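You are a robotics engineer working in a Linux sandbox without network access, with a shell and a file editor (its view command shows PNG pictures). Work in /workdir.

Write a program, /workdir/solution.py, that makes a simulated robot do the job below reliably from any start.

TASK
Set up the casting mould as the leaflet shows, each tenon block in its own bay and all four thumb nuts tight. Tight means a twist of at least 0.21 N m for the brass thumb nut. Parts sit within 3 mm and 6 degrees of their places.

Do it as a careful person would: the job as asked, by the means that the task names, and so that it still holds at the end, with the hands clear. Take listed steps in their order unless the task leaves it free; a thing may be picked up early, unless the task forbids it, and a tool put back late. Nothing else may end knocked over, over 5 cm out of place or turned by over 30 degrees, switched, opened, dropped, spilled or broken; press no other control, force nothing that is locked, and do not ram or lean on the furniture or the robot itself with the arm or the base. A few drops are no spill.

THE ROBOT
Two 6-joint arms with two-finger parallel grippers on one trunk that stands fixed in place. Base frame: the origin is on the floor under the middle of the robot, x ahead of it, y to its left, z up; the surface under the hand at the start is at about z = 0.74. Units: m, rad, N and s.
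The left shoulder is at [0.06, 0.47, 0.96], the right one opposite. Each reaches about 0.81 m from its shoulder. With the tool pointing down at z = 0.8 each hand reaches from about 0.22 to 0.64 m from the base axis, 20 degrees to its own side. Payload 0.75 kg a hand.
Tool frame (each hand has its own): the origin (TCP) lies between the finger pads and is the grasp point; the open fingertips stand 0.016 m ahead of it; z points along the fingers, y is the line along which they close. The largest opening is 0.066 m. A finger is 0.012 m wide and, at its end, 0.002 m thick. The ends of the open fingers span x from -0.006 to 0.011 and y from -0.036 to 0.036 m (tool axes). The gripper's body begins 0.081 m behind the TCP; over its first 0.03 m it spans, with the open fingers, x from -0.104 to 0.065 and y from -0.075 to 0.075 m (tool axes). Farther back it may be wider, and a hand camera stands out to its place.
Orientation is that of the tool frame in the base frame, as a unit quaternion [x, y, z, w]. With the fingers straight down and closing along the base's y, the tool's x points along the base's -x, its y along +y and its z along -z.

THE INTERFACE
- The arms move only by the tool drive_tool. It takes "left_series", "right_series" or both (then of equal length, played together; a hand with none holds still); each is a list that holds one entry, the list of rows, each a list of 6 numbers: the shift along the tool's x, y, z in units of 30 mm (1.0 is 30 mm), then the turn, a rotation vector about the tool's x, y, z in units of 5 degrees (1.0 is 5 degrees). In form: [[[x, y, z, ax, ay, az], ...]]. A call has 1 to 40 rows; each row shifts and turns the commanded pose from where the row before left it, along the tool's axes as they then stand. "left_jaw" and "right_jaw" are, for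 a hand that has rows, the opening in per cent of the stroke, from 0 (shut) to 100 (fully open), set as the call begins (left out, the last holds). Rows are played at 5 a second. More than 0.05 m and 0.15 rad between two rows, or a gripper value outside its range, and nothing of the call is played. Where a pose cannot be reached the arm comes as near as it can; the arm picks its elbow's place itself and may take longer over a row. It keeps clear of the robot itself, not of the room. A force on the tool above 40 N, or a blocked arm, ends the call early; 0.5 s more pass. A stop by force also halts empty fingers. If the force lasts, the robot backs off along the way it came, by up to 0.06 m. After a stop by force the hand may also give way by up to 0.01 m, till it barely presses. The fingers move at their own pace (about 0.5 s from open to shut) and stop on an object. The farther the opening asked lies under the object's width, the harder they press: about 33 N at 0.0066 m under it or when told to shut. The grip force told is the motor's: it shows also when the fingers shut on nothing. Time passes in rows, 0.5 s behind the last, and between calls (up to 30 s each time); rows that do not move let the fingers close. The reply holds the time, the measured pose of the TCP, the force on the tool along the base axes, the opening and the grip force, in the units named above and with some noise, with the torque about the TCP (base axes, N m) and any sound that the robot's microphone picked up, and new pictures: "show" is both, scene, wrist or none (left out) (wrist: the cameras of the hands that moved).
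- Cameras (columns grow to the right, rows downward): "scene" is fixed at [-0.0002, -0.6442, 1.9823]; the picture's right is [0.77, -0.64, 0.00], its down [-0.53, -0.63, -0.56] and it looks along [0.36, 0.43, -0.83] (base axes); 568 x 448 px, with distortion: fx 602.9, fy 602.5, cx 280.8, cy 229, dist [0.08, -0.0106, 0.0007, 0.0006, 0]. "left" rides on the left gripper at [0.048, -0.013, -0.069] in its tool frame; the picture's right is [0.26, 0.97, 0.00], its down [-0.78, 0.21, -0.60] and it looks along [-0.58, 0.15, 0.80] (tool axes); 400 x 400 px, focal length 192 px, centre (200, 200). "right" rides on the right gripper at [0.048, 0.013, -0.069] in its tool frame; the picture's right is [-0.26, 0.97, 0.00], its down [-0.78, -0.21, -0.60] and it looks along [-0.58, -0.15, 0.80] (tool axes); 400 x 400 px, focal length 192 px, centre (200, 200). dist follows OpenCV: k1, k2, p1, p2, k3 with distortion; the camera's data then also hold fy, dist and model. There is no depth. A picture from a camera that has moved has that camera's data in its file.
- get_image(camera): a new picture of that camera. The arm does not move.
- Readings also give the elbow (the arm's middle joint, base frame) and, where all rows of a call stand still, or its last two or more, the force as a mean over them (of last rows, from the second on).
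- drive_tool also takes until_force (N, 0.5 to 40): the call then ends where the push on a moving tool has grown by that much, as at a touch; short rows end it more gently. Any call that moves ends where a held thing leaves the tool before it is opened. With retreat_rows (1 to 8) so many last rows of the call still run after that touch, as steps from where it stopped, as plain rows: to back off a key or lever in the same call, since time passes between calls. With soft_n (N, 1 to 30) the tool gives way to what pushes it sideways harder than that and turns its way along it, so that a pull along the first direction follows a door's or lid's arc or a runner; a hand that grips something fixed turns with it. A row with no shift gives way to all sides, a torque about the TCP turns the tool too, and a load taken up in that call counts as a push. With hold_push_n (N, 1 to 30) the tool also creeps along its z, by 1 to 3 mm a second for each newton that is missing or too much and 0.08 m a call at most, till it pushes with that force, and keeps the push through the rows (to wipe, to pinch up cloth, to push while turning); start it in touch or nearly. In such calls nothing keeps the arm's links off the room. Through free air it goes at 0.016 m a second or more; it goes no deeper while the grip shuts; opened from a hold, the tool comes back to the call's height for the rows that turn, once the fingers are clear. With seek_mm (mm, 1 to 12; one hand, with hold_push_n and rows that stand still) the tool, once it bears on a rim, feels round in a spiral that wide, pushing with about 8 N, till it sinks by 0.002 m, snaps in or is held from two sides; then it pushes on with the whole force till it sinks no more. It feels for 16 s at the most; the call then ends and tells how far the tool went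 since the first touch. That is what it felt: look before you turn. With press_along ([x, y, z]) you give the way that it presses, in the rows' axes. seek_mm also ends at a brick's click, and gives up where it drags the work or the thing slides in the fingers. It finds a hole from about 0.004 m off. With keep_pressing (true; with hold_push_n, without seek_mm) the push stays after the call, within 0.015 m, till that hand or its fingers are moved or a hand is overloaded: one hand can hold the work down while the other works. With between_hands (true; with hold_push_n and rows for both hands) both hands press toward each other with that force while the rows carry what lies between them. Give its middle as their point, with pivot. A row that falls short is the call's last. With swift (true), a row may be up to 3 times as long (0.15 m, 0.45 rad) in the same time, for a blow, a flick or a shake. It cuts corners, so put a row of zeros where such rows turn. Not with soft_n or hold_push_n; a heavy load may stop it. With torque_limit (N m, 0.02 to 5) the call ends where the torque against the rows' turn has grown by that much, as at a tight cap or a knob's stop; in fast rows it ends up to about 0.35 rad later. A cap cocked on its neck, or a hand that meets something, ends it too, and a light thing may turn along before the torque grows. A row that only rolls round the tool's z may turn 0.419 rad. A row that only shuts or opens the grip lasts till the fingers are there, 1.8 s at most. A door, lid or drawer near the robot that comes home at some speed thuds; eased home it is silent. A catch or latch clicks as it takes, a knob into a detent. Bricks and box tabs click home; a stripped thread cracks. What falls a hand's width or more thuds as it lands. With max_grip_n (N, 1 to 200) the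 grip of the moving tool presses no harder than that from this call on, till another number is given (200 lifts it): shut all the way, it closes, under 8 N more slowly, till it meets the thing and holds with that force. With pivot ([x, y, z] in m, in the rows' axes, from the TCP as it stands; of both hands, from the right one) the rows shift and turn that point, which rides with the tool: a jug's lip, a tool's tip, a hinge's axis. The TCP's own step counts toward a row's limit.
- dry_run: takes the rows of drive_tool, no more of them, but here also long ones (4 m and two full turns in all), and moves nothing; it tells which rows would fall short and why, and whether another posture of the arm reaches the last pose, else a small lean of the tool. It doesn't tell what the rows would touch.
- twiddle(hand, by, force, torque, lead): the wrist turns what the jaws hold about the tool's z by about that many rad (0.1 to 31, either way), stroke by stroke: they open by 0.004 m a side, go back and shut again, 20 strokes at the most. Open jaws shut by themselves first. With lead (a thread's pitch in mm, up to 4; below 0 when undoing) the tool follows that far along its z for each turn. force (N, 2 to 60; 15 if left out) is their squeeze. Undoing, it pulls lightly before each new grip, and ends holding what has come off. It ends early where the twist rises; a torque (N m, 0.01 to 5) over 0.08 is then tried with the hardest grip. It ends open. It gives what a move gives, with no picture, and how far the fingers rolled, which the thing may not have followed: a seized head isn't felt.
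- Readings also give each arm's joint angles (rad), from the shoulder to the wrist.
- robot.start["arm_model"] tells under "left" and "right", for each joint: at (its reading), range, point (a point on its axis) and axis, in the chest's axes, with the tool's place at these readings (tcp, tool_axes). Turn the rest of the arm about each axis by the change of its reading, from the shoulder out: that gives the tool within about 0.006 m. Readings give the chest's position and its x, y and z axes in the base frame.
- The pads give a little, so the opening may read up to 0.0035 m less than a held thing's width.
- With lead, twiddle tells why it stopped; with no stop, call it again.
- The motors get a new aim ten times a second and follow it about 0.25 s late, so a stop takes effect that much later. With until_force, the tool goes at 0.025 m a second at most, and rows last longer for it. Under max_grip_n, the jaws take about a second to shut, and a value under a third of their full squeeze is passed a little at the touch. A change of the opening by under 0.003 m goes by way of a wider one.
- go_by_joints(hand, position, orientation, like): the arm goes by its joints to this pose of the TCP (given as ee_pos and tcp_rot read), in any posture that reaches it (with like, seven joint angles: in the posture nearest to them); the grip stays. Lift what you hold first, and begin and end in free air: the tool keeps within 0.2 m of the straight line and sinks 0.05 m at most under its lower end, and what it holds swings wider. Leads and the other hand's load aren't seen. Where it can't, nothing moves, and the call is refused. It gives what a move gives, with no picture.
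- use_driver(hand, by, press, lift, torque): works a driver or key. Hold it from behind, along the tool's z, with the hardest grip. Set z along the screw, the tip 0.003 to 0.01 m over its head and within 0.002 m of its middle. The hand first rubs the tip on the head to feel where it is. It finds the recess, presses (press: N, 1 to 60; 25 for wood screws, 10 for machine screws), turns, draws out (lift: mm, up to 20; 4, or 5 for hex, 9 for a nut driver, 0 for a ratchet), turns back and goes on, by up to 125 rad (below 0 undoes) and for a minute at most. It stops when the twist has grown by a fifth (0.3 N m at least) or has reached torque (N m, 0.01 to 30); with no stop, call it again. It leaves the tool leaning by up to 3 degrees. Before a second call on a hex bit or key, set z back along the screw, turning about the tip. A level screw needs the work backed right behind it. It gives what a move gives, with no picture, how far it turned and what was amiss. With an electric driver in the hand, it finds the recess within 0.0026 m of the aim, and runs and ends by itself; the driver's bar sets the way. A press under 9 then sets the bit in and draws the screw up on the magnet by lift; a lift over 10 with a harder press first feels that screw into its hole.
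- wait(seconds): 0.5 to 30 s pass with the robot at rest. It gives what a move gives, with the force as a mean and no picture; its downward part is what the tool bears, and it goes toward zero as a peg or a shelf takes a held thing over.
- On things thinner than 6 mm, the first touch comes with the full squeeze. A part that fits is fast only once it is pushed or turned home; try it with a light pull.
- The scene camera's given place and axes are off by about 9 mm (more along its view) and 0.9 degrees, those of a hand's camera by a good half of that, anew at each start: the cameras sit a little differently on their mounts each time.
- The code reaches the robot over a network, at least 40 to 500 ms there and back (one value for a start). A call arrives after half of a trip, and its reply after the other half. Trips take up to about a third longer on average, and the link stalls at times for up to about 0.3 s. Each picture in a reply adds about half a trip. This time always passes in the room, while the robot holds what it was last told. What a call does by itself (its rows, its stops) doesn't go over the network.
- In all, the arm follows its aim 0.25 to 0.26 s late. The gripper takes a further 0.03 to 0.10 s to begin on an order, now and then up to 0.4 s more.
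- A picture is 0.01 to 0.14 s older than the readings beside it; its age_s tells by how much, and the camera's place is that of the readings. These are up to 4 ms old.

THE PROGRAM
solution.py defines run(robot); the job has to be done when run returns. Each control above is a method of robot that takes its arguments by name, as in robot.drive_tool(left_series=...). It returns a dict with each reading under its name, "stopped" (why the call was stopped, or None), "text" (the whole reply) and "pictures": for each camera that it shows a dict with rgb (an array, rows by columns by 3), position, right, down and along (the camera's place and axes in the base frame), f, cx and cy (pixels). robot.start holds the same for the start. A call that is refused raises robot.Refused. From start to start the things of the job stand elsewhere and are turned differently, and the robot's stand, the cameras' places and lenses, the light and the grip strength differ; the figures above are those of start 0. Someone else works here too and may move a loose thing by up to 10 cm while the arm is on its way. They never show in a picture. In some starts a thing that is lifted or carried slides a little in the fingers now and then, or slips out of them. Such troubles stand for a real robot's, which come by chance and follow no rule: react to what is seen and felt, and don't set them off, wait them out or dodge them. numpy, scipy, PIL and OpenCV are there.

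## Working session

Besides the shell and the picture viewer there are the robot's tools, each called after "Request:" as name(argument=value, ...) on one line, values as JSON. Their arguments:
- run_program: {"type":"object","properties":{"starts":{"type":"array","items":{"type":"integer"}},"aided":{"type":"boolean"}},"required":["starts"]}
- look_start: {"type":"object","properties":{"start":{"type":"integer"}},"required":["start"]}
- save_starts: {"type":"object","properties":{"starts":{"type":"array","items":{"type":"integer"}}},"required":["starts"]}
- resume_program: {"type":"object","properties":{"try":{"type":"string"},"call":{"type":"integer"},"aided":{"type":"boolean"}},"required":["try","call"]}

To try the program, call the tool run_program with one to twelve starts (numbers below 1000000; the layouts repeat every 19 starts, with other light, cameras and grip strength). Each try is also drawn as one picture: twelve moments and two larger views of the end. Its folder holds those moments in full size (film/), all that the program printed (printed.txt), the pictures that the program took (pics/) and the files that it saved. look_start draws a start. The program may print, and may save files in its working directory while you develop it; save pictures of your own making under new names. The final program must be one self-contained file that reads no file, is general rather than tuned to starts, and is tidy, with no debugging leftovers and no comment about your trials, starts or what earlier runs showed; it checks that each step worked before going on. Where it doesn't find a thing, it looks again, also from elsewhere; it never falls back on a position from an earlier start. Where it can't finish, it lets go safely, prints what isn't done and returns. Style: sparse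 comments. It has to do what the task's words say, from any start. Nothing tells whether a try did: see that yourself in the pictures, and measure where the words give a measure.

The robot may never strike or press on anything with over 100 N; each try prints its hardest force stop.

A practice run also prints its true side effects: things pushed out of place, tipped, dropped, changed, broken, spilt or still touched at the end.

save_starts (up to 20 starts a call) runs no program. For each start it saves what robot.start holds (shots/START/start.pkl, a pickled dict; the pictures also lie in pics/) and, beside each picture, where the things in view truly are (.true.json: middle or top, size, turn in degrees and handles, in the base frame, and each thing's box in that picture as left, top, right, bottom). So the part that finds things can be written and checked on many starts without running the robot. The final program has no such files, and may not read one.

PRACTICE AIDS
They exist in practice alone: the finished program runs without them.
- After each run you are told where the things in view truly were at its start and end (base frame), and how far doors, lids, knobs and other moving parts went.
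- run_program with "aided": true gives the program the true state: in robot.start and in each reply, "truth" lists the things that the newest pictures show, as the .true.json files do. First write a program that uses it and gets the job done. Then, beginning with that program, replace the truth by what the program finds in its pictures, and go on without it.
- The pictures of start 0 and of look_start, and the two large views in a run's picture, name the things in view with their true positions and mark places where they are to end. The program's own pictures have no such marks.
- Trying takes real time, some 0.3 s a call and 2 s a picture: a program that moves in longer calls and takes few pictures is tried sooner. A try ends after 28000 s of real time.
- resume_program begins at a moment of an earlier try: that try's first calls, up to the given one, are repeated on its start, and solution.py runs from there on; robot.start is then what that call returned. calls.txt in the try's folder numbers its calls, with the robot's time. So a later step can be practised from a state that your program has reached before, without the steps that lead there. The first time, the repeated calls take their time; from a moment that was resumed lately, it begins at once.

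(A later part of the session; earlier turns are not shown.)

```bash
cd /workdir && cat src/g_plan.py
```

```text
# ---------------------------------------------------------------- planning

# The wall on the left and the plate that carries the arms, in the base frame.
ROOM = Body(Shape().span((0, 1000), (640, 800), (700, 1400), 'none').span((-200, 196), (-700, 700), (700, 846), 'none'))
HANDS = {}
FOREARM_POINTS = np.array(list(itertools.product((-35, 35), (-35, 35), range(0, 301, 50)))) * MM


def hand_at(T, opening):
    key = int(round(opening))
    if key not in HANDS:
        HANDS[key] = hand_points(key)
    return apply(T, HANDS[key])


def leaning(heading, tilt, roll=0.0):
    return rot_z(heading) @ rot_y(-tilt) @ DOWN @ rot_z(roll)


def room_at(arm, q, opening, scene, most=0.03):
    """Clearance of the hand and its load in a posture."""
    T = arm.tool(q)
    points = np.vstack([hand_at(T, opening), apply(arm.links(q)[1], FOREARM_POINTS)])
    if arm.held:
        points = np.vstack([points, apply(T @ arm.grip, np.vstack([arm.held.kind.rim, arm.held.kind.skin]))])
    return clearance(points, scene + [ROOM], most)


def route(arm, start, end, opening, scene, margin=0.025):
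    """Postures that lead from one to another clear of everything, or None."""
    ends = [room_at(arm, q, opening, scene) for q in (start, end)]
    places = [arm.tool(q)[:3, 3] for q in (start, end)]

    def is_clear(a, b):
        for q in ramp(a, b, 0.018):
            away = [norm(arm.tool(q)[:3, 3] - place) for place in places]
            wanted = min(margin, *(room - 3 * MM + 0.15 * d for room, d in zip(ends, away)))
            if room_at(arm, q, opening, scene, wanted + MM) < wanted:
                return False
        return True

    def drawn_in(q, share):
        return np.r_[q[0], q[1:3] + share * (PARKED[1:3] + [0.2, 0.3] - q[1:3]), q[3:]]

    def raised(q, angle):
        return q - [0, angle, 0, 0, 0, 0]

    middle = (start + end) / 2
    ways = [[]] + [[raised(middle, a)] for a in (0.08, 0.2, 0.35)]
    ways += [[raised(start, a), raised(end, a)] for a in (0.1, 0.2, 0.35)]
    for share, a in itertools.product((0.25, 0.5, 1.0), (0.0, 0.15, 0.4)):
        ways += [[drawn_in(raised(q, a), share) for q in vias] for vias in ([middle], [start, end])]
        ways += [[raised(start, a), drawn_in(start, share), drawn_in(end, share), raised(end, a)]] * (a > 0)
    for vias in ways:
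        stations = [start] + vias + [end]
        if all(is_clear(a, b) for a, b in zip(stations, stations[1:])):
            return stations[1:]
    return None


def in_sight(arm, q, sights, scene):
    """The share of some points that the hand's camera would see from a posture."""
    camera = arm.camera(q)[0]
    local = apply(inv(camera), sights)
    framed = (np.abs(local[:, 0]) < 0.8 * local[:, 2]) & (np.abs(local[:, 1] + 0.4 * local[:, 2]) < 0.48 * local[:, 2])
    return np.mean(framed & (cast(scene, camera[:3, 3], sights - camera[:3, 3])[0] > 1 - 0.012 / local[:, 2]))


def viewpoint(arm, sights, distances, scene, swing=0.0, tilt=10 * DEG, rolls=(0.0,), across=np.zeros(3)):
    """A posture from which the hand's camera sees some points, looking across a direction if it can, or None."""
    target, camera = np.mean(sights, 0), nudged(arm.mount, arm.errors[12:])
    toward = target - arm.base[:3, 3]
    swings, tilts, rolls, distances = np.array(list(itertools.product(
        np.arange(-90, 91, 15) * DEG, np.arange(-30, 61, 10) * DEG, rolls, distances))).T
    R = np.array([leaning(np.arctan2(toward[1], toward[0]) + a, b, c) for a, b, c in zip(swings, tilts, rolls)])
    spots = apply(camera, distances[:, None] * unit(np.array([0, -0.3, 1])))
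    poses = poses_of(target - np.einsum('nij,nj->ni', R, spots), R)
    q = arm.solve(poses)
    cost = strain(q) + 2 * (swings - swing) ** 2 + 2 * (tilts - tilt) ** 2 + 0.3 * rolls ** 2 + 12 * (distances - distances.min())
    cost += 5 * (unit(target - (poses @ camera)[:, :3, 3]) @ across) ** 2
    best = (np.inf, None)
    for k in np.argsort(cost)[:250]:
        if cost[k] >= best[0]:
            break
        if room_at(arm, q[k], 66, scene) > 0.028:
            seen = in_sight(arm, q[k], sights, scene)
            if seen and cost[k] + 5 * (1 - seen) < best[0]:
                best = (cost[k] + 5 * (1 - seen), q[k])
    return best[1]


BULK = hand_points(10)[ConvexHull(hand_points(10)).vertices]
SKEWS = list(itertools.product((0, -7, 7), repeat=2))
STUD_TOPS = np.array([(x, y, STUD_TOP - down) for x, y in STUDS for down in (2, 12, 22)]) * MM
HOVER = 0.045


class Grasps:
    """The ways to hold a kind of part: the tool's poses in the part's frame, the widths in mm, and costs."""

    def __init__(self, kind):
        rows = []
        for axis, along, across in self.pinches(kind):
            long, short = (k for k in range(3) if k != axis)
            closing, step = np.eye(3)[axis], 5 if kind.is_round else 10
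            for sign, angle in itertools.product((1,) if kind.is_round else (1, -1), np.arange(0, 360, step) * DEG):
                ahead = rot(closing * angle) @ np.eye(3)[short]
                R = np.column_stack([np.cross(sign * closing, ahead), sign * closing, ahead])
                for u, w in itertools.product(along, across):
                    point = (u * np.eye(3)[long] + w * np.eye(3)[short]) * MM
                    if kind is NUT or w * ahead[short] <= 0 and (kind not in BLOCKS or u * ahead[long] <= 0):
                        shallow = (w - 2.8) / 2.5 if kind is NUT else w * MM / kind.half[short]
                        cost = 0.35 * (u / (12 if kind in BLOCKS else 30)) ** 2 + 0.5 * shallow ** 2
                        rows.append((pose(point - R @ PINCH, R), 2 * kind.half[axis] / MM, cost))
        self.tools, self.widths, self.costs = (np.array(column) for column in zip(*rows))

    @staticmethod
    def pinches(kind):
        """For each axis that the fingers may close along: where they may pinch, along and across the part (mm)."""
        def both(*values):
            return sorted({sign * value for value in values for sign in (1, -1)})

        if kind in BLOCKS:
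            return [(0, both(0, 7), both(0, 7)), (1, both(0, 10), both(0, 7)), (2, both(0, 10), both(0, 7))]
        return {END_WALL: [(1, both(0, 8, 39, 47, 54), both(8, 15))],
                BAY_WALL: [(1, both(0, 12, 24, 36, 46, 55, 63), both(7, 14))],
                BAR: [(1, both(0, 15, 30, 45), both(0, 1.5, 3))],
                WASHER: [(1, [0], both(0, 1.5, 3))],
                NUT: [(1, [0], [0, 2, 4])]}[kind]


GRASPS = {kind: Grasps(kind) for kind in KINDS}


def spun(kind, T):
    return [T @ pose(R=rot_z(a * DEG)) for a in range(0, 360, 10 if kind.is_round else 360)]


def hand_room(T, opening, scene, most):
    """Clearance of the hand, where the bulk behind the fingers needs four times as much as they do."""
    points = hand_at(np.eye(4), opening)
    near = points[:, 2] > -0.035
    points = apply(T, points)
    room = clearance(points[near], scene, most)
    if room > -3 * MM:
        stud_tops = clearance(apply(PLATE.T, STUD_TOPS), [Body(HAND_BULK, T)], 4 * abs(most) + 4 * MM) - 3 * MM
        bulk = clearance(points[~near], scene, min(stud_tops, 4 * abs(most)))
        room = min(room, bulk, bulk / 4)
    return room


class Site:
    """Poses that a part may have, and what it costs each arm to be there with each grasp."""

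    def __init__(self, arms, kind, poses, surcharges, scene, gaps, rise, margin, tools=None, skews=SKEWS[:1], sag=0.0):
        self.kind, self.scene, self.gaps, self.margin, self.sag, self.known = kind, scene + [ROOM], gaps, margin, sag, {}
        self.widths = GRASPS[kind].widths
        self.tools = GRASPS[kind].tools if tools is None else tools
        twists = np.array([pose(PINCH) @ pose(R=rot(np.array([a, 0, b]) * DEG)) @ pose(-PINCH) for a, b in skews])
        self.poses, self.twists = np.repeat(poses, len(skews), 0), np.tile(twists, (len(poses), 1, 1))
        surcharges = np.add.outer(surcharges * np.ones(len(poses)), 0.15 * norm(skews, axis=1)).ravel()
        self.cost = np.full((len(arms), len(self.poses), len(self.tools)), np.inf, np.float32)
        for k, (where, twist) in enumerate(zip(self.poses, self.twists)):
            T = where @ self.tools @ twist
            bottom = where[2, 3] - kind.depth(where[:3, :3])
            lean = np.arccos(-T[:, 2, 2].clip(-1, 1))
            fine = (lean < 66 * DEG) & ((T[:, 2, :3] @ TIPS.T).min(1) + T[:, 2, 3] > bottom - (tools is not None))
            fine &= (T[:, 2, :3] @ BULK.T).min(1) + T[:, 2, 3] > TABLE_Z
            low, high = T[fine], T[fine] + pose(rise * UP) - np.eye(4)
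            for a, arm in enumerate(arms):
                self.cost[a, k, fine] = (np.maximum(strain(arm.solve(low)), strain(arm.solve(high)))
                                         + 0.6 * lean[fine] ** 2 + surcharges[k])

    def tool(self, k, n):
        return self.poses[k] @ self.tools[n] @ self.twists[k]

    def allows(self, k, n, width=None):
        """The widest opening that leaves the hand room, or 0; then that grasp is struck off."""
        if (k, n) not in self.known:
            T, width, margin = shifted(self.tool(k, n), -self.sag * UP), width or self.widths[n], self.margin
            scene = self.scene + [Body(self.kind.shape, self.poses[k])]
            openings = [min(width + 2 * g, 66) for g in self.gaps] * int(hand_room(T, width, self.scene, margin) >= margin)
            self.known[k, n] = next((o for o in openings if hand_room(T, o, scene, margin) >= margin), 0)
            if not self.known[k, n]:
                self.cost[:, k, n] = np.inf
        return self.known[k, n]

    def best(self, a, n, width=None):
        """The cheapest pose that an arm can serve with a grasp, or None."""
        while np.isfinite(self.cost[a, :, n].min()):
            k = self.cost[a, :, n].argmin()
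            if self.allows(k, n, width):
                return k
        return None


def seat_site(arms, seat, scene, margin, tools=None):
    """The poses in which a part may be let go: in its seat, or far enough in to slide the rest of the way."""
    kind, poses, surcharges = seat.kind, [], []
    ways = {BAY_WALL: [(29, 0), (31, 4), (31, -4), (34, 6), (34, -6), (36, 8), (36, -8)],
            BAR: [(0, 0), (3, 0), (8, 0)], WASHER: [(0, 0), (2, 0), (6, 0)]}
    for drop, tilt in ways.get(kind, [(0, 0), (1.5, 0)]):
        middle = pose(((seat.entry + drop * MM) / 2 - kind.half[2]) * UP)
        T = seat.T @ middle @ pose(R=rot_x(tilt * DEG)) @ inv(middle) @ pose(drop * MM * UP)
        alike = [same for turn in kind.turns for same in spun(kind, T @ turn)]
        poses, surcharges = poses + alike, surcharges + [abs(drop - 29 * (kind is BAY_WALL)) / 12 + abs(tilt) / 8] * len(alike)
    sag = 2.5 * MM * (margin > MM and not kind.is_round)
    return Site(arms, kind, poses, np.array(surcharges), scene, (6, 4, 2.5), 0.03, margin, tools, sag=sag)


def staging_site(arms, kind, scene, margin, tools=None):
    """Free, level places where a part can be put down to be taken anew."""
    rests = [turn[:3, :3] for turn in kind.turns]
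    if kind in BLOCKS:
        rests = [rot_x(a * DEG) for a in range(0, 360, 90)]
    elif kind is NUT:
        rests += [rot_y(np.pi / 2), rot_y(-np.pi / 2)]
    options = [(R, 2.0 * (kind.is_round and abs(R[2, 2]) < 0.5), kind.depth(R)) for R in rests]
    if tools is not None:
        as_held = [leaning(0, tilt * DEG) @ tools[0, :3, :3].T for tilt in (0, 25, 50)]
        options += [(R, 4 + 150 * kind.depth(R), kind.depth(R)) for R in as_held]
        options = [(R, cost, max(depth, margin + MM - (apply(tools[0], TIPS) @ R[2]).min())) for R, cost, depth in options]
    spots = [(x, y) for y in (-40, 40, -120, 120, -200, 200, -290, 290) for x in (-185, -225)]
    spots += [(x, y) for y in (-290, 250) for x in (-50, 40)]
    poses, surcharges, used = [], [], []
    for spot in np.array(spots) * MM:
        level = level_under(np.r_[spot, 0.2], FURNITURE)
        if len(used) > 6 or any(norm(spot - other) < 0.06 for other in used):
            continue
        for yaw, (R, cost, depth) in itertools.product(range(0, 360, 30), options):
            T = pose((*spot, level + depth), rot_z(yaw * DEG) @ R)
            outline = apply(T, kind.rim)
            outline[:, 2] = level + 0.008
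            if outline[:, 0].min() > -0.29 and clearance(outline, [body for body in scene if body is not TABLE], 0.02) > (
                    0.018 if level < -MM else 0.007) and clearance(outline, [b for b in scene if isinstance(b, Part)]) > 0.02:
                poses, surcharges = poses + [T], surcharges + [cost]
        used += [spot] * any(np.allclose(T[:2, 3], spot) for T in poses)
    return Site(arms, kind, np.reshape(poses, (-1, 4, 4)), np.array(surcharges), scene, (8, 5), HOVER, margin, tools)


class Plan:
    """The first leg of a part's way: who takes it how, and whether to its seat or a stop. Or it is only shoved."""

    def __init__(self, cost, arm, tool, width, opening, direct=False, stop=None, shove=None):
        self.cost, self.arm, self.tool, self.width, self.opening = cost, arm, tool, width, opening
        self.direct, self.stop, self.shove = direct, stop, shove


def direct_plan(arms, source, target, costs):
    total = source.cost.min(1) + 1.5 * target.cost.min(1) + costs
    while np.isfinite(total.min()):
        a, n = np.unravel_index(total.argmin(), total.shape)
        k = source.best(a, n) if target.best(a, n) is not None else None
        cost = source.cost[a, :, n].min() + 1.5 * target.cost[a, :, n].min() + costs[n]
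        if k is not None and cost <= total[a, n]:
            return Plan(cost, arms[a], source.tool(k, n), source.widths[n], source.allows(k, n), True)
        total[a, n] = cost if k is not None else np.inf
    return None


def staged_plan(arms, source, staging, target, costs, stops):
    """The cheapest way to the seat with so many stops on the table."""
    for site in (source, target):
        if all([site.best(a, n) is None for a, n in np.argwhere(np.isfinite(site.cost.min(1)))]):
            return None
    while len(staging.poses):
        holding, resting = [1.5 * target.cost.min(1) + costs], []
        for _ in range(stops):
            resting.append((staging.cost + holding[-1][:, None]).min((0, 2)) + 2.0)
            holding.append((staging.cost + resting[-1][:, None]).min(1) + 0.5 * costs)
        total = source.cost.min(1) + holding.pop()
        if not np.isfinite(total.min()):
            break
        first = a, n = np.unravel_index(total.argmin(), total.shape)
        visits = []
        while resting:
            k = (staging.cost[a, :, n] + resting.pop()).argmin()
            visits.append((k, n))
            a, n = np.unravel_index((staging.cost[:, k] + holding.pop()).argmin(), total.shape)
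            visits.append((k, n))
        if all([staging.allows(*visit) for visit in visits]):
            (a, n), k = first, source.best(*first)
            return Plan(total.min(), arms[a], source.tool(k, n), source.widths[n], source.allows(k, n),
                        stop=staging.poses[visits[0][0]])
    return None


def awkward_plan(arms, part, scene):
    """A shallow or askew hold on a part that no regular grasp reaches, to carry it to a better place."""
    kind, plans = part.kind, []
    arm = min(arms, key=lambda arm: norm(arm.base[:3, 3] - part.T[:3, 3]))
    outward = part.T[:3, 3] - arm.base[:3, 3]
    pad = np.array([(x, 0, z) for x in np.linspace(-2, 7, 5) for z in (15.5, 13, 10, 7)]) * MM

    def hold(x, axis):
        R = rot_z(x[0]) @ rot_x(x[1]) @ leaning(0, x[2], np.pi * (x[6] > 0))
        closing = R[:, 1] @ part.T[:3, :3]
        normal = unit(closing * [1, 1, 0]) if kind.is_round else np.eye(3)[axis]
        T = pose(apply(part.T, x[3:6] - normal * (x[3:6] @ normal)) - R @ PINCH, R)
        skew, width = np.arccos(min(abs(closing @ normal), 1)), 2 * kind.half[axis] / MM
        return T, normal, skew, width, min(width + 9 + 40 * skew, 66)

    def bite(T, normal, side):
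        """How far the pad on one side reaches over the face that it is to press on (mm)."""
        points = apply(inv(part.T) @ T, pad + [0, side, 0])
        inside = kind.half - np.abs(points)
        if kind.is_round:
            return np.minimum(inside[:, 2], 0.6 * kind.half[0] - np.abs(points @ np.cross(UP, normal))).max() / MM
        return inside[:, normal == 0].min(1).max() / MM

    def merit(x, axis):
        T, normal, skew, _, opening = hold(x, axis)
        q, depth = arm.solve(T), min(bite(T, normal, side * kind.half[axis]) for side in (-0.7, 0.7))
        beyond = np.maximum(q - UPPER, LOWER - q) + 0.015
        flaws = 200 * beyond.clip(0).sum() + 2 * max(3.5 - depth, 0) + 30 * max(skew - 0.45, 0)
        value = 0.3 * min(depth, 6) - 3 * skew - 20 * norm(x[3:6]) - 0.5 * x[2] ** 2 - flaws
        if flaws > 8:
            return value - 8
        return value + min(hand_room(T, opening, scene + [ROOM, part], 2 * MM), hand_room(T, opening - 8, scene, 2 * MM)) / MM

    for axis in [1] if kind.is_round else [k for k in range(3) if kind.half[k] < 0.025 and abs(part.T[2, k]) < 0.7]:
        for _ in range(3):
            x, value = climb(lambda swarm: np.array([merit(x, axis) for x in swarm]),
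                             (np.arctan2(outward[1], outward[0]), 0, 0.55, *(0.6 * kind.half * part.T[2, :3]), -0.7),
                             np.array([0.7, 0.2, 0.25, *(0.45 * kind.half), 1]), 300, 8)
            T, _, _, width, opening = hold(x, axis)
            if value > -2 and np.isfinite(strain(arm.solve(T))):
                plans.append(Plan(20 - value, arm, T, width, opening))
    return min(plans, key=lambda plan: plan.cost, default=None)


def shove_goal(arms, part, way, scene):
    """The shortest slide in one direction that leaves a part easy to grasp, and its cost; or None."""
    kind, level, outline = part.kind, level_under(part.T[:3, 3], scene), apply(part.T, part.kind.rim)
    outline[:, 2] = outline[:, 2].clip(level + 5 * MM)
    room = clearance(outline, scene + [ROOM], 2 * MM) - MM
    for length in np.arange(1, 16) * 0.01:
        T = shifted(part.T, length * way)
        if clearance(outline + length * way, scene + [ROOM], 2 * MM) < room or abs(level_under(T[:3, 3], scene) - level) > 2 * MM:
            break
        if round(length * 100) % 3 == 0:
            site = Site(arms, kind, spun(kind, shifted(T, -0.012 * way))[::2], 0, scene, (9, 6), HOVER, 1.4 * MM)
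            costs = site.cost + GRASPS[kind].costs
            for _, k, n in np.argwhere(costs < 2.4)[np.argsort(costs[costs < 2.4])[:150]]:
                if site.allows(k, n):
                    return length * way, costs[:, k, n].min() + 20 * length
    return None


def rakes(part, way):
    """Tool poses that set a fingertip behind a part, each after its cost and with the jaw's opening."""
    across, heading, rim = np.cross(UP, way), np.arctan2(way[1], way[0]), apply(part.T, part.kind.rim)
    for share in (0, -0.25, 0.25, -0.5, 0.5):
        eye = part.T[:3, 3] + share * np.ptp(rim @ across) / 2 * across - 0.2 * way
        (distance,), _, (normal,), _ = cast([part], eye, way[None])
        if normal @ way > -0.75:
            continue
        edge = eye + distance * way
        edge[2] = rim[norm((rim - edge)[:, :2], axis=1) < 0.025, 2].max()
        for side, tilt, opening in itertools.product((-1, 1), np.arange(-55, 56, 10) * DEG, (66, 0)):
            R = leaning(heading + side * np.pi / 2, tilt)
            corner = min(TIPS @ R.T, key=lambda tip: tip[2]) - opening / 2 * MM * way
            cost = 3 * share ** 2 + 4 * (1 + normal @ way) + tilt ** 2 + 0.5 * (not opening)
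            for depth, behind in itertools.product((3, 4.5, 7), (1, 2, 4, 7)):
                yield cost + 6 / depth + 1 / behind, pose(edge - (behind * way + depth * UP) * MM - corner, R), opening


def shove_plan(arms, part, scene):
    """A stroke of one fingertip that slides a part out of a tight spot, or None."""
    best = (np.inf, None)
    for heading in np.arange(0, 360, 15) * DEG:
        way = rot_z(heading + yaw_of(part.T) * (not part.kind.is_round))[:, 0]
        options = list(rakes(part, way))
        goal = options and shove_goal(arms, part, way, scene)
        if not goal:
            continue
        (shift, onward), (costs, tools, openings) = goal, map(np.array, zip(*options))
        stations = (0 * way, 0.5 * shift, shift, HOVER * UP)
        for arm in arms:
            total = costs + onward + np.max([strain(arm.solve(tools + pose(step) - np.eye(4))) for step in stations], 0)
            for k in np.argsort(total)[:400]:
                if total[k] >= best[0]:
                    break
                if hand_room(tools[k], openings[k], scene + [ROOM, part], MM) > 0.5 * MM and all(
                        hand_room(shifted(tools[k], step), openings[k], scene + [ROOM], MM) > 0.5 * MM for step in stations[1:]):
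                    best = (total[k], Plan(22 if part.kind is NUT else 18, arm, tools[k], 0, openings[k], shove=shift))
    return best[1]


def plan_for(arms, part, seat, scene, quick=False):
    """How to begin bringing a part to its seat, or None. A dear direct way is weighed against ways with stops."""
    kind, costs = part.kind, GRASPS[part.kind].costs
    shove = part.misses > (3 if kind is NUT else 1) and shove_plan(arms, part, scene)
    if shove:
        return shove
    for margin in (1.4 * MM, 0.6 * MM):
        source = Site(arms, kind, spun(kind, part.T), 0, scene, (9, 6, 4), HOVER, margin, skews=SKEWS)
        target = seat_site(arms, seat, scene, margin)
        plans = [direct_plan(arms, source, target, costs)]
        if quick:
            return plans[0]
        if plans[0] is None or plans[0].cost > 4:
            staging = staging_site(arms, kind, scene, margin)
            for stops in (1, 2, 3):
                if stops == 1 or not any(plans):
                    plans.append(staged_plan(arms, source, staging, target, costs, stops))
        if any(plans):
            return min(filter(None, plans), key=lambda plan: plan.cost)
    plans = filter(None, [awkward_plan(arms, part, scene), shove_plan(arms, part, scene)])
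    return min(plans, key=lambda plan: plan.cost, default=None)


def meeting(giver, taker, seat, scene):
    """The pose in which a held part is to pass to the other hand, and that hand's grasp in the part's frame."""
    kind, grasps, middle = seat.kind, GRASPS[seat.kind], (giver.base[:3, 3] + taker.base[:3, 3]) / 2
    poses = np.array([pose(middle + (x, 0, z), rot_z(yaw * DEG) @ rot_y(pitch * DEG) @ rot_x(roll * DEG))
                      for x, z, yaw, pitch, roll in itertools.product(
                          (0.24, 0.29), (-0.12, -0.06), (-30, 0, 30, 150, 180, 210), (0, -25, 25), range(45, 360, 90))])
    q = giver.solve(poses @ inv(giver.grip))
    costs = strain(q) + 10 * poses[:, 2, 3] + 3 * poses[:, 2, 0] ** 2
    roomy = [k for k in np.argsort(costs)[:60] if np.isfinite(costs[k]) and room_at(giver, q[k], 66, scene) > 0.02][:24]
    site = Site([taker], kind, poses[roomy], costs[roomy], scene, (11,), 0, 3 * MM)
    target, staging = seat_site([taker], seat, scene, 1.4 * MM), staging_site([taker], kind, scene, 1.4 * MM)
    hand = [Body(hand_shape(66), inv(giver.grip))]

    def onward():
        return np.minimum(target.cost[0].min(0), 4 + staging.cost[0].min(0, initial=np.inf))

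    while roomy:
        before = onward()
        total = site.cost[0] + 3 * grasps.costs + before
        k, n = np.unravel_index(total.argmin(), total.shape)
        if not np.isfinite(total[k, n]):
            break
        standoff = taker.solve(site.tool(k, n) @ pose(-0.06 * UP))
        if min(clearance(hand_at(grasps.tools[n], grasps.widths[n] + extra), hand) for extra in (0, 22)) < 7 * MM:
            site.cost[0, :, n] = np.inf
        elif strain(standoff) > 1.5 or room_at(taker, standoff, 66, scene + giver.bodies(q[roomy[k]])) < 0.015:
            site.cost[0, k, n] = np.inf
        elif site.allows(k, n):
            if target.best(0, n) is None and len(staging.poses):
                staging.best(0, n)
            if onward()[n] == before[n]:
                return site.poses[k], grasps.tools[n], target.cost[0, :, n].min() < 6
    raise Trouble(f'the {kind.name} cannot be passed to the other hand')


class Stroke:
    """The longest clockwise sweep that an arm can make round a nut, leaning its hand where the nut is far off."""

    STEP = 7.5 * DEG

    def __init__(self, arms, seat, scene):
        self.seat, self.veer, self.idle = seat, np.zeros(3), 0.0
        options = self.arcs(arms, scene, 1.6, 0.7, 2 * MM) or self.arcs(arms, scene, 2.5, 0.55, 0.5 * MM)
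        if not options:
            raise Trouble('no hand has room to turn the nut')
        _, self.arm, self.long, outward = max(options, key=lambda option: option[0])
        last = min(max(outward, 5), len(self.long) - 1)
        self.short = self.long[max(last - 5, 0):last + 1]

    def arcs(self, arms, scene, most_strain, least_bend, margin):
        """The sweeps that are within reach and clear, each with its merit, its arm and where it points outward."""
        options, lower = [], self.seat.place[2, 3] - (NUT_DOWN - 2) * MM
        for arm, lean in itertools.product(arms, np.arange(0, 69, 4) * DEG):
            outward = self.seat.T[:3, 3] - arm.base[:3, 3]
            attitudes = np.array([leaning(np.arctan2(outward[1], outward[0]) - k * self.STEP, lean) for k in range(-12, 13)])
            tools = self.tools(attitudes)
            q = arm.solve(tools)
            fine = [reached and hand_room(shifted(T, -lower * UP), 44, scene, 3 * MM) > margin
                    for reached, T in zip((strain(q) < most_strain) & (q[:, 2] > least_bend), tools)]
            for arc in (list(steps) for clear, steps in itertools.groupby(range(25), fine.__getitem__) if clear):
                if len(arc) > 4:
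                    options.append((len(arc) - 3 * lean - 2 * strain(q[arc]).mean(), arm, attitudes[arc], 12 - arc[0]))
        return options

    def tools(self, attitudes):
        return poses_of(self.seat.T[:3, 3] + 4 * MM * UP - attitudes @ PINCH, attitudes)
```

```bash
cd /workdir && cat src/f_arm.py; cat tmp/x_sh.py; cat tmp/tr.sh; cat tmp/hp.py
```

```text
# ---------------------------------------------------------------- the arms

UPPER_ARM, FOREARM, TOOL_LENGTH = np.array([0.06, 0, 0.3]), 0.3, 0.1997
FLANGE = np.array([[0, 0, 1.0], [0, 1, 0], [-1, 0, 0]])
LOWER = np.array([-2.0, -1.6, 0.4, -2.9, 0.22, -2.9])
UPPER = np.array([2.0, 1.21, 2.73, 2.9, 2.1, 2.9])
DOWN = np.diag([-1.0, 1, -1])
PARKED = np.array([0, -0.5, 2.0, 0, 1.55, 0])
PINCH = np.array([2.5, 0, 12]) * MM
TIPS = np.array([(x, 0, 16) for x in (-2.3, 7.3)]) * MM
SOFTNESS = np.array([0, 1.0, 1.1, 0, 6.0, 0])


class Trouble(Exception):
    """A step went wrong in a way that another attempt may put right."""


class Halted(Trouble):
    """The arm stopped on force."""


class Resisted(Trouble):
    """The twist reached the limit that was set."""


def chain(q):
    """Points on the joint axes, the axes and the tool's pose, all in the shoulder's frame."""
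    waist = rot_z(q[0])
    elbow = waist @ rot_y(q[1]) @ UPPER_ARM
    forearm = waist @ rot_y(q[1] + q[2] - np.pi / 2)
    wrist = elbow + FOREARM * forearm[:, 0]
    hand = forearm @ rot_x(q[3]) @ rot_y(q[4])
    R = hand @ rot_x(q[5]) @ FLANGE
    points = np.array([0 * elbow, 0 * elbow, elbow, wrist, wrist, wrist])
    axes = np.array([UP, waist[:, 1], waist[:, 1], forearm[:, 0], hand[:, 1], hand[:, 0]])
    return points, axes, pose(wrist + TOOL_LENGTH * R[:, 2], R)


def forward(q):
    return chain(q)[2]


def joints_for(T):
    """Joint angles for tool poses in the shoulder's frame. Beyond reach the elbow is straight."""
    wrist = T[..., :3, 3] - TOOL_LENGTH * T[..., :3, 2]
    x, y, z = np.moveaxis(wrist, -1, 0)
    a, b, d, bend = norm(UPPER_ARM), FOREARM, norm(wrist, axis=-1), np.arctan2(UPPER_ARM[0], UPPER_ARM[2])
    waist = np.arctan2(y, x)
    shoulder = np.arctan2(np.hypot(x, y), z) - np.arccos(np.clip((a * a + d * d - b * b) / (2 * a * d), -1, 1)) - bend
    elbow = np.pi - np.arccos(np.clip((a * a + b * b - d * d) / (2 * a * b), -1, 1)) + bend
    c, s, cp, sp = np.cos(waist), np.sin(waist), np.sin(shoulder + elbow), -np.cos(shoulder + elbow)
    forearm = np.stack([np.stack(row, -1) for row in ((c * cp, s * cp, -sp), (-s, c, 0 * c), (c * sp, s * sp, cp))], -2)
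    W = forearm @ T[..., :3, :3] @ FLANGE.T
    return np.stack([waist, shoulder, elbow, np.arctan2(W[..., 1, 0], -W[..., 2, 0]), np.arccos(W[..., 0, 0].clip(-1, 1)),
                     np.arctan2(W[..., 0, 1], W[..., 0, 2])], -1)


def strain(q):
    """A cost that grows as joints near their limits, and is infinite beyond them."""
    room = np.minimum(q - LOWER, UPPER - q)
    cost = ((1 - room / [0.3, 0.12, 0.6, 0.8, 0.5, 0.8]).clip(0) ** 2 * [1, 1, 2.4, 1, 1, 1]).sum(-1)
    return np.where(room.min(-1) > 0, cost + 0.03 * (q[..., 3] ** 2 + q[..., 5] ** 2), np.inf)


def lag(q, way):
    """How far the soft joints come to rest from their aim, given the way each last moved."""
    reach = np.hypot(*chain(q)[0][3, :2])
    return np.array([0, 0.036 * reach, 0.009, 0, 0, 0]) - way * np.array([0.004, 0.027 * reach, 0.008, 0.004, 0.004, 0.004])


def ramp(start, end, step=0.045):
    """Joint angles, row by row, that ease from one posture to another."""
    samples = [forward(start + share * (end - start)) for share in np.linspace(0, 1, 7)]
    steps = np.array([gap(a, b) for a, b in zip(samples, samples[1:])])
    count = 6 * max(norm(steps[:, :3], axis=1).max() / step, norm(steps[:, 3:], axis=1).max() / (3 * step))
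    count = int(np.ceil(count))
    shares = np.cumsum(np.r_[0.5, np.ones(count - 1), 0.5]) / count if count > 1 else [1.0]
    return [start + share * (end - start) for share in shares]


class Arm:
    """One arm. It learns from its camera how far its true pose lies from its readings."""

    PRIOR = np.r_[[1.7 * DEG] * 6, 20 * MM, 20 * MM, 5 * MM, [0.7 * DEG] * 3, [4 * MM] * 3, [0.4 * DEG] * 3]

    def __init__(self, robot, name):
        self.robot, self.name = robot, name
        self.signs = np.array([-1, 1, 1, -1, 1, -1]) if name == 'left' else np.ones(6)
        start = robot.start
        self.shoulder = pose(self.told(start)[:3, 3] - forward(self.angles(start))[:3, 3])
        # The camera's place is told with a small, fixed offset from that of the tool.
        tool, camera = self.told(start), View(start['pictures'][name]).T
        self.mount = pose(np.array([47.8, 12.7 * self.signs[0], -69.3]) * MM, (inv(tool) @ camera)[:3, :3])
        self.offset = gap(camera, tool @ self.mount)[:3]
        self.origin, self.drift = self.shoulder, np.eye(4)
        self.errors, self.cov, self.fixes = np.zeros(18), np.diag(self.PRIOR ** 2), []
        self.held = self.hold = self.grip = self.width = None
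        self.read(start)
        self.lose_aim()

    def lose_aim(self):
        self.aim, self.wanted, self.way, self.unanchored = self.q, self.q, np.zeros(6), np.inf
        self.trim, self.landings = np.zeros(6), 0

    def told(self, reply):
        return pose(reply[f'{self.name}_ee_pos'], Rotation.from_quat(reply[f'{self.name}_tcp_rot']).as_matrix())

    def angles(self, reply):
        return np.array(reply[f'{self.name}_joint angles'])[[0, 1, 3, 4, 5, 6]] * self.signs

    def read(self, reply):
        self.q = self.refined(self.angles(reply), self.told(reply), 8e-4)
        self.opening = reply[f'{self.name}_grip_width'] / MM
        self.reply = reply

    def refined(self, q, told, doubt):
        """Joint angles that agree better with the told pose of the tool, which is read more finely."""
        points, axes, T = chain(q)
        weight = 1 / np.repeat([1e-4, 7e-4], 3)
        J = np.hstack([np.cross(axes, T[:3, 3] - points), axes]).T * weight[:, None]
        return q + np.linalg.solve(J.T @ J + np.eye(6) / doubt ** 2, J.T @ (gap(self.shoulder @ T, told) * weight))

    @property
    def base(self):
        return nudged(self.origin, self.errors[6:12])

    def tool(self, q=None):
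        return self.drift @ self.base @ forward((self.q if q is None else q) + self.errors[:6])

    def solve(self, T):
        return joints_for(inv(self.drift @ self.base) @ T) - self.errors[:6]

    def links(self, q):
        """Poses of the upper arm and the forearm, each with its z along it."""
        points, axes, _ = chain(q + self.errors[:6])
        ways = unit(points[2:4] - points[1:3])
        return [self.base @ pose(start, np.column_stack([np.cross(axes[1], way), axes[1], way]))
                for start, way in zip(points[1:3], ways)]

    def bodies(self, q=None):
        """The arm as it stands in the other arm's way and sight."""
        q = self.q if q is None else q
        return [Body(hand_shape(self.opening), self.tool(q))] + [Body(LINK, T) for T in self.links(q)]

    def camera(self, q):
        """The camera's expected pose and how it depends on the errors."""
        base = self.base
        points, axes, T = chain(q + self.errors[:6])
        tool = base @ T
        camera = tool @ nudged(self.mount, self.errors[12:])
        axes, eye = axes @ base[:3, :3].T, camera[:3, 3]
        J = np.zeros((6, 18))
        J[:, :6] = np.hstack([np.cross(axes, eye - apply(base, points)), axes]).T
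        J[:, 6:12] = np.eye(6)
        J[:3, 9:12] = np.cross(np.eye(3), eye - base[:3, 3]).T
        J[:3, 12:15] = J[3:, 15:] = tool[:3, :3]
        return camera, J

    def learn(self):
        for _ in range(3):
            info, pull = np.diag(self.PRIOR ** -2), -self.errors / self.PRIOR ** 2
            for q, seen, weight in self.fixes:
                camera, J = self.camera(q)
                miss = gap(camera, seen)
                doubt = np.linalg.inv(np.eye(6) + weight @ J @ self.cov @ J.T) @ weight
                weight = weight / (1 + (miss @ doubt @ miss / 25) ** 2)
                info, pull = info + J.T @ weight @ J, pull + J.T @ weight @ miss
            self.errors = self.errors + np.linalg.solve(info, pull)
            self.cov = np.linalg.inv(info)

    def place_view(self, view, scene, play=1e-3, fitted=()):
        """Put a view of this hand where the readings and the landmarks say. Gives information and support."""
        view.T, J = self.camera(view.q)
        tool = self.base @ forward(view.q + self.errors[:6])
        view.hand = [Body(fingers(view.opening), tool)]
        if self.held:
            view.hand.append(Body(self.held.shape, tool @ self.grip))
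        expected, plate = view.T, PLATE.T.copy()
        info, fit = locate_camera(view, scene, 2 * J @ self.cov @ J.T + spread(0.5, 0.1), play, fitted)
        if fit < (0.24 if fitted else 0.3):
            for body in view.hand:
                body.T = expected @ inv(view.T) @ body.T
            view.T, PLATE.T[:], info = expected, plate, 0 * info
        return info, fit

    def add_fix(self, view, info):
        if info.any():
            weight = np.linalg.inv(np.eye(6) + info @ spread(0.3, 0.05)) @ info
            others = [fix for fix in self.fixes[10:] if norm(fix[0] - view.q) > 0.1]
            self.fixes = self.fixes[:10] + others[-40:] + [(view.q, view.T.copy(), weight)]
            self.learn()

    def calibrate(self, views):
        """Find the errors from scratch, beginning with the view that fits best. Gives how many views agree."""
        ranked = sorted(views, key=lambda view: -self.place_view(view, FURNITURE)[1])
        for first in range(3):
            self.errors, self.cov, self.fixes = np.zeros(18), np.diag(self.PRIOR ** 2), []
            for view in ranked[first:] + ranked[:first]:
                self.add_fix(view, self.place_view(view, FURNITURE)[0])
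            if len(self.fixes) > 0.7 * len(views):
                break
        self.fixes = []
        found = [(view, self.place_view(view, FURNITURE)[0]) for view in views]
        self.cov = np.diag(self.PRIOR ** 2)
        for view, info in found:
            self.add_fix(view, info)
        return len(self.fixes)

    def rows(self, path):
        """Rows for drive_tool, each with the posture that it aims at."""
        rows, last = [], self.aim
        for q in path:
            step = gap(forward(last), forward(q))
            parts = int(max(norm(step[:3]) / 0.047, norm(step[3:]) / 0.14)) + 1
            for aim in np.linspace(last, q, parts + 1)[1:]:
                T, last = inv(forward(last)) @ forward(aim), aim
                rows.append((np.r_[T[:3, 3] / 0.03, rotvec(T[:3, :3]) / (5 * DEG)].tolist(), aim))
        return rows

    def drive(self, path, jaw=None, **options):
        """Aim at the postures of a path one after another. `jaw` is the opening in mm."""
        rows = self.rows(path)
        if jaw is not None:
            options[f'{self.name}_jaw'] = float(np.clip(jaw / 0.66, 0, 100))
        for begin in range(0, len(rows), 40):
            series, aims = zip(*rows[begin:begin + 40])
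            self.read(self.robot.drive_tool(**{f'{self.name}_series': [list(series)]}, **options))
            self.aim, self.unanchored = aims[-1], self.unanchored + len(aims)
            if self.reply['stopped']:
                self.lose_aim()
                why = self.reply['stopped']
                trouble = Resisted if 'torque grew' in why else Halted if 'force' in why else Trouble
                raise trouble(f'the {self.name} arm stopped: {why}')

    def follow(self, path, jaw=None, **options):
        """Pass through postures, aiming beyond them by the joints' lag."""
        aims = []
        for q in path:
            self.way, self.wanted = (self.way + (q - self.wanted) / 0.002).clip(-1, 1), q
            aims.append(q - lag(q, self.way) + self.trim)
        self.drive(aims, jaw, **options)

    def glide(self, T, step):
        """Go straight to a pose, in rows of `step` at the most."""
        start = self.tool(self.wanted)
        way = gap(start, T)
        count = int(max(norm(way[:3]), 0.1 * norm(way[3:])) / step) + 1
        self.follow([self.solve(nudged(start, way * (k + 1) / count)) for k in range(count)])

    def set_jaw(self, jaw, rows=2):
        self.drive([self.aim] * rows, jaw)

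    def miss(self, T, points):
        """How far points of the tool frame lie from where a pose wants them; height counts for less."""
        return norm((apply(self.tool(), points) - apply(T, points)) * [1, 1, 0.4], axis=1).max()

    def give(self, T, point):
        """The way in which the aim must pass a blocked point for the soft arm to press it straight down."""
        points, axes, _ = chain(self.solve(T))
        levers = np.cross(axes, apply(inv(self.base), point) - points) @ self.base[:3, :3].T
        way = levers.T @ (SOFTNESS * levers[:, 2])
        return -way / way[2]

    def descend(self, T, way=-UP):
        """Come down to a pose from a little above it, every joint always from the same side."""
        target = self.solve(T)
        lead = self.solve(shifted(T, -0.01 * way)) - target
        extra = np.where(np.abs(lead) < 0.007, np.where(lead < -0.002, -0.007, 0.007) - lead, 0)
        path = [target + share * lead + early * extra
                for share, early in ((1, 1), (1, 1), (0.7, 0.3), (0.4, 0), (0.17, 0), (0, 0))]
        self.follow(path)

    def correct(self, T):
        """Trim the aim toward a pose; the landings scatter, so each one counts for less than the last."""
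        self.landings += 1
        self.trim = (self.trim + max(1 / self.landings, 0.35) * (self.solve(T) - self.q)).clip(-0.04, 0.04)

    def land(self, T, points, tolerance, tries=6, way=-UP):
        """Descend to a pose in free air again and again, until it is met."""
        for k in range(tries):
            self.descend(T, way)
            miss = self.miss(T, points)
            if miss < tolerance:
                return
            if miss > max(17 - 5 * k, 7) * MM:
                raise Trouble(f'something is in the way of the {self.name} hand')
            self.correct(T)

    def press(self, depth, step=2.5 * MM):
        """Aim lower by `depth`; where something is in the way, the soft arm bears on it lightly."""
        self.glide(shifted(self.tool(self.wanted), -depth * UP), step)

    def relax(self):
        """Take the aim back to the height that the hand has, so that it stops bearing down."""
        T = self.tool(self.wanted)
        self.wanted = self.solve(shifted(T, max(self.tool()[2, 3] - T[2, 3], 0) * UP))
        self.follow([self.wanted])

    def twist(self):
        """The torque that is read about the vertical through the point between the fingertips."""
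        lever = self.told(self.reply)[:3, :3] @ PINCH
        return self.reply[f'{self.name}_torque'][2] - np.cross(lever, self.reply[f'{self.name}_wrist_force'])[2]

    def anchor(self, q):
        """Go to a posture by an absolute order. After a stop, or many relative rows, the commanded pose is unknown."""
        T, like = self.shoulder @ forward(q), np.insert(q * self.signs, 2, 0)
        self.read(self.robot.go_by_joints(hand=self.name, position=T[:3, 3].tolist(), like=like.tolist(),
                                          orientation=Rotation.from_matrix(T[:3, :3]).as_quat().tolist()))
        self.lose_aim()
        if not self.reply['stopped']:
            self.aim, self.unanchored = q, 0

    def picture(self):
        view = Sight(self.robot.get_image(camera=self.name)['pictures'][self.name])
        view.q = self.q = self.refined(self.q, shifted(view.T, self.offset) @ inv(self.mount), 3e-3)
        view.opening = self.opening
        return view

G['cap']=600
import builtins;print0=builtins.print
def body(job):
    job.survey()
    for kind,xy in ((BAR,(67,-399)),(BAR,(-142,-127)),(NUT,(186,-280)),(BLOCKS[2],(200,-297))):
        xy=np.array(xy)*MM;P=[p for p in job.world.loose(kind) if norm(p.T[:2,3]-xy)<.02]
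        if not P: continue
        if kind is not BAR: P[0].misses=2
        seat=[s for s in job.seats if s.kind is kind][-1];G['xy']=xy
        def choose(seat):
            if not job.world.loose(kind): raise Trouble('none')
            part=min(job.world.loose(kind),key=lambda p:norm(p.T[:2,3]-G['xy']));plan=plan_for(job.arms,part,seat,job.world.scene(part))
            if not plan: raise Trouble('no plan')
            G['xy']=part.T[:2,3]+(0 if plan.shove is None else plan.shove[:2]);_choose(job,(plan,part),seat);return plan,part
        job.choose=choose
        for k in range(5):
            try:
                plan,part=job.approach(seat)
                if plan.shove is not None:
                    job.shove(plan,part)
                else:
                    job.take(plan,part);job.put_down(plan.arm,None);break
            except Trouble: job.recover()
    print0('\n'.join(l.split(' ',1)[1][:120] for l in TR if any(w in l for w in ('plan','TROUBLE','confirm','taken'))))
def run(robot): session(robot,body)
#!/bin/bash
# tr.sh run from to
awk -v a=$2 -v b=$3 '$1+0>=a && $1+0<=b' /workdir/runs/$1/trace.txt | sed 's/, /,/g; s/ t[0-9]* / /; s/\.0,/,/g; s/\.0\]/]/g' | cut -c1-${4:-190}
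from sn import *
run,a,b,h=sys.argv[1],int(sys.argv[2]),int(sys.argv[3]),1
D=pickle.load(open(f'/workdir/runs/{run}/log.pkl','rb'));L=D['log']
lk=[l for l in D['looks'] if l['call']<=a and l['arm']=='right'][-1]
job=restore_job(sys.argv[4]);arm=job.arms[1];arm.errors=L[a-1][4][1][1]
q0=lk['view']['q']
for n in range(a,b+1):
    nm,k,r,_,A=L[n-1]
    if nm!='drive_tool' or 'right_series' not in k: continue
    q=arm.angles(r);T=lk['tool']@inv(forward(q0+arm.errors[:6]))@forward(q+arm.errors[:6]);Ta=lk['tool']@inv(forward(q0+arm.errors[:6]))@forward(A[1][0]+arm.errors[:6]);w=r['right_grip_width']/2
    tips=apply(T,np.array([(x,s*w*1e3,16) for s in (-1,1) for x in (-2.3,7.3)])*MM)*1e3
    P=hand_at(T,w*2e3);d=np.array([clearance(p,FURNITURE) for p in P]);kk=d.argmin()
    print(n,len(k['right_series'][0]),'q',q.round(2),'low tips',[tips[i:i+2][tips[i:i+2,2].argmin()].round(1).tolist() for i in (0,2)],'aimz %.0f'%((Ta[2,3]-T[2,3])*1e3),'F',np.round(r['right_wrist_force']).astype(int),'clr %.1f'%(d[kk]*1e3),(hand_at(np.eye(4),w*2e3)[kk]*1e3).round(0),(P[kk]*1e3).round(0))
```

```bash
cd /workdir && ls runs | tail -15; ls runs/036_start72; grep -n "" runs/036_start72/printed.txt | tail -40 | cut -c1-220
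```

```text
035_start35
035_start40
035_start42
036_start57
036_start59
036_start61
036_start62
036_start64
036_start66
036_start68
036_start70
036_start71
036_start72
036_start73
036_start74
calls.txt
film
film.png
log.pkl
pics
printed.txt
snaps.pkl
solution.py
trace.txt
1:seated 18 stages [1, 1, 1, 0] troubles 11 cpu 399
```

```bash
cd /workdir && grep -n "TROUBLE\|plan\|confirm" runs/036_start72/trace.txt | tail -70 | cut -c1-230
```

```text
551:829 t1666  confirm True fit0.57 [-0.9, -0.4, 0.6][-4.7, 7.0, -0.2]
552:829 t1666 plan thumb nut [181.0, -281.0, -6.0] tilt11 right c20.5 lean39 [5.0, -4.0, 5.0] stop
554:831 t1677  confirm True fit0.62 [-1.4, -0.3, 1.7][-4.6, 9.4, 0.0]
555:831 t1677 plan thumb nut [180.0, -282.0, -4.0] tilt0 right c20.4 lean43 [6.0, -5.0, 3.0] stop
557:833 t1688  confirm True fit0.65 [1.0, -0.0, -1.0][2.1, -0.0, -0.0]
558:833 t1688 plan thumb nut [181.0, -282.0, -5.0] tilt2 right c20.4 lean39 [5.0, -4.0, 5.0] stop
560:835 t1699  confirm True fit0.63 [-1.3, 0.3, 1.0][-2.1, -0.0, -0.0]
561:835 t1699 TROUBLE the thumb nut is not where it seemed to be
566:840 t1709 plan thumb nut [179.0, -282.0, -4.0] tilt0 right c20.6 lean46 [3.0, -2.0, -2.0] stop
568:842 t1723  confirm True fit0.63 [-0.1, 0.2, -0.1][0.1, -3.3, -0.0]
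569:842 t1723 plan thumb nut [179.0, -281.0, -4.0] tilt3 right c20.6 lean44 [2.0, -2.0, -2.0] stop
571:844 t1734  confirm True fit0.60 [2.5, -0.1, -2.8][-4.6, -19.2, -0.3]
572:844 t1734 plan thumb nut [182.0, -281.0, -7.0] tilt23 right c20.7 lean43 [6.0, -5.0, 4.0] stop
574:846 t1744  confirm True fit0.58 [-2.3, -0.0, 3.0][4.6, 22.5, 0.0]
575:846 t1744 plan thumb nut [179.0, -281.0, -4.0] tilt0 right c20.5 lean47 [3.0, -2.0, -1.0] stop
577:848 t1755  confirm False fit0.58 [0.0, 0.0, 0.0][0.0, 0.0, 0.0]
583:854 t1762 plan thumb nut [179.0, -281.0, -3.0] tilt38 right c19.9 lean39 [6.0, 8.0, 8.0] stop
585:856 t1776  confirm True fit0.48 [0.9, 0.6, -0.9][-1.3, -2.8, -2.4]
587:866 t1792 TROUBLE the fingers did not close on the thumb nut
592:873 t1804 plan thumb nut [180.0, -280.0, -4.0] tilt38 right c19.6 lean34 [6.0, 7.0, 6.0] stop
594:875 t1817  confirm False fit0.48 [0.0, 0.0, 0.0][0.0, 0.0, 0.0]
595:875 t1817 plan thumb nut [179.0, -258.0, -4.0] tilt0 right c21.5 lean40 [-1.0, 7.0, 5.0] stop
597:877 t1827  confirm True fit0.62 [1.0, 0.5, -1.3][-1.5, -2.0, 0.0]
598:877 t1827 plan thumb nut [180.0, -257.0, -5.0] tilt3 right c20.8 lean46 [-0.0, 2.0, 0.0] stop
600:879 t1837  confirm False fit0.62 [0.0, 0.0, 0.0][0.0, 0.0, 0.0]
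605:883 t1842 plan thumb nut [182.0, -257.0, -5.0] tilt36 right c20.7 lean36 [-4.0, 9.0, 6.0] stop
607:885 t1855  confirm True fit0.57 [-2.4, -0.2, 0.9][-15.2, 33.0, -0.0]
608:885 t1855 plan thumb nut [179.0, -258.0, -4.0] tilt0 right c20.7 lean47 [-1.0, 3.0, -1.0] stop
610:887 t1867  confirm False fit0.57 [0.0, 0.0, 0.0][0.0, 0.0, 0.0]
611:887 t1867 TROUBLE the thumb nut is not where it seemed to be
620:896 t1882 plan thumb nut [180.0, -258.0, -4.0] tilt0 right c21.2 lean47 [2.0, -2.0, 2.0] stop
622:898 t1894  confirm False fit0.00 [0.0, 0.0, 0.1][-179.5, 12.9, -0.0]
627:903 t1902 plan thumb nut [181.0, -257.0, -5.0] tilt3 right c21.0 lean50 [1.0, 3.0, 2.0] stop
629:905 t1915  confirm True fit0.64 [0.0, 0.0, 0.0][0.0, 0.0, 0.0]
630:905 t1915 plan thumb nut [181.0, -257.0, -5.0] tilt3 right c21.0 lean46 [2.0, 7.0, -0.0] stop
632:907 t1925  confirm True fit0.64 [-0.7, -0.3, 0.8][2.2, 2.3, -0.0]
633:907 t1925 plan thumb nut [180.0, -258.0, -4.0] tilt0 right c20.6 lean49 [1.0, 3.0, -0.0] stop
635:909 t1935  confirm True fit0.64 [0.0, 0.0, 0.0][0.0, 0.0, 0.0]
637:919 t1950 TROUBLE the fingers did not close on the thumb nut
642:928 t1965 plan thumb nut [180.0, -258.0, -4.0] tilt0 right c20.5 lean49 [1.0, 3.0, 0.0] stop
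644:930 t1977  confirm True fit0.64 [0.4, 0.3, -0.4][-0.7, -1.6, 0.0]
645:930 t1977 plan thumb nut [180.0, -257.0, -5.0] tilt2 right c21.2 lean48 [1.0, 2.0, 2.0] stop
647:932 t1987  confirm True fit0.62 [-0.7, 0.1, 0.6][0.8, 1.6, -0.0]
648:932 t1987 plan thumb nut [180.0, -257.0, -4.0] tilt0 right c20.9 lean48 [1.0, 3.0, -1.0] stop
650:934 t1997  confirm True fit0.62 [0.0, 0.0, 0.0][0.0, 0.0, 0.0]
651:934 t1997 plan thumb nut [180.0, -257.0, -4.0] tilt0 right c20.7 lean48 [1.0, 3.0, -1.0] stop
653:936 t2006  confirm True fit0.67 [0.0, -0.0, 0.0][0.0, -0.0, 0.0]
654:936 t2006 plan thumb nut [180.0, -257.0, -4.0] tilt0 right c20.7 lean48 [2.0, 5.0, 2.0] stop
656:938 t2021  confirm True fit0.64 [0.9, -0.6, -0.5][0.0, 0.0, 0.0]
657:938 t2021 TROUBLE the thumb nut is not where it seemed to be
662:944 t2034 plan thumb nut [180.0, -258.0, -4.0] tilt0 right c21.6 lean43 [2.0, 6.0, 3.0] stop
664:946 t2046  confirm True fit0.63 [-0.1, 0.1, -0.1][0.0, -0.0, -0.0]
665:946 t2046 plan thumb nut [180.0, -258.0, -5.0] tilt0 right c20.6 lean49 [1.0, 3.0, 1.0] stop
667:948 t2056  confirm True fit0.63 [-0.0, -0.0, 0.0][-0.0, -0.0, 0.0]
669:958 t2070 TROUBLE the fingers did not close on the thumb nut
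674:965 t2084 plan thumb nut [180.0, -258.0, -5.0] tilt0 right c20.9 lean46 [2.0, 7.0, 1.0] stop
676:967 t2096  confirm True fit0.70 [-1.1, 0.4, 0.5][-0.0, -0.1, -0.0]
677:967 t2096 plan thumb nut [179.0, -257.0, -4.0] tilt0 right c20.8 lean50 [3.0, 9.0, 0.0] stop
679:969 t2106  confirm True fit0.70 [0.0, 0.0, 0.0][0.0, 0.0, 0.0]
681:976 t2117 TROUBLE the fingers did not close on the thumb nut
686:983 t2131 plan thumb nut [179.0, -257.0, -4.0] tilt0 right c20.8 lean48 [3.0, 8.0, -0.0] stop
688:985 t2142  confirm True fit0.71 [-0.2, 0.2, -0.1][0.6, -1.8, -0.0]
689:985 t2142 plan thumb nut [179.0, -257.0, -4.0] tilt2 right c20.5 lean49 [1.0, 4.0, 0.0] stop
691:987 t2152  confirm True fit0.72 [0.1, -0.0, -0.1][0.1, -0.3, -0.0]
693:995 t2165 TROUBLE the fingers did not close on the thumb nut
698:1002 t2179 plan thumb nut [179.0, -257.0, -4.0] tilt2 right c20.6 lean49 [1.0, 4.0, 0.0] stop
700:1004 t2194  confirm True fit0.69 [-0.4, 0.2, 0.2][0.0, -1.1, -0.0]
701:1004 t2194 plan thumb nut [179.0, -257.0, -4.0] tilt3 right c20.6 lean48 [1.0, 4.0, -1.0] stop
703:1006 t2208  confirm True fit0.69 [0.0, 0.0, 0.0][0.0, 0.0, 0.0]
705:1014 t2220 TROUBLE the fingers did not close on the thumb nut
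```

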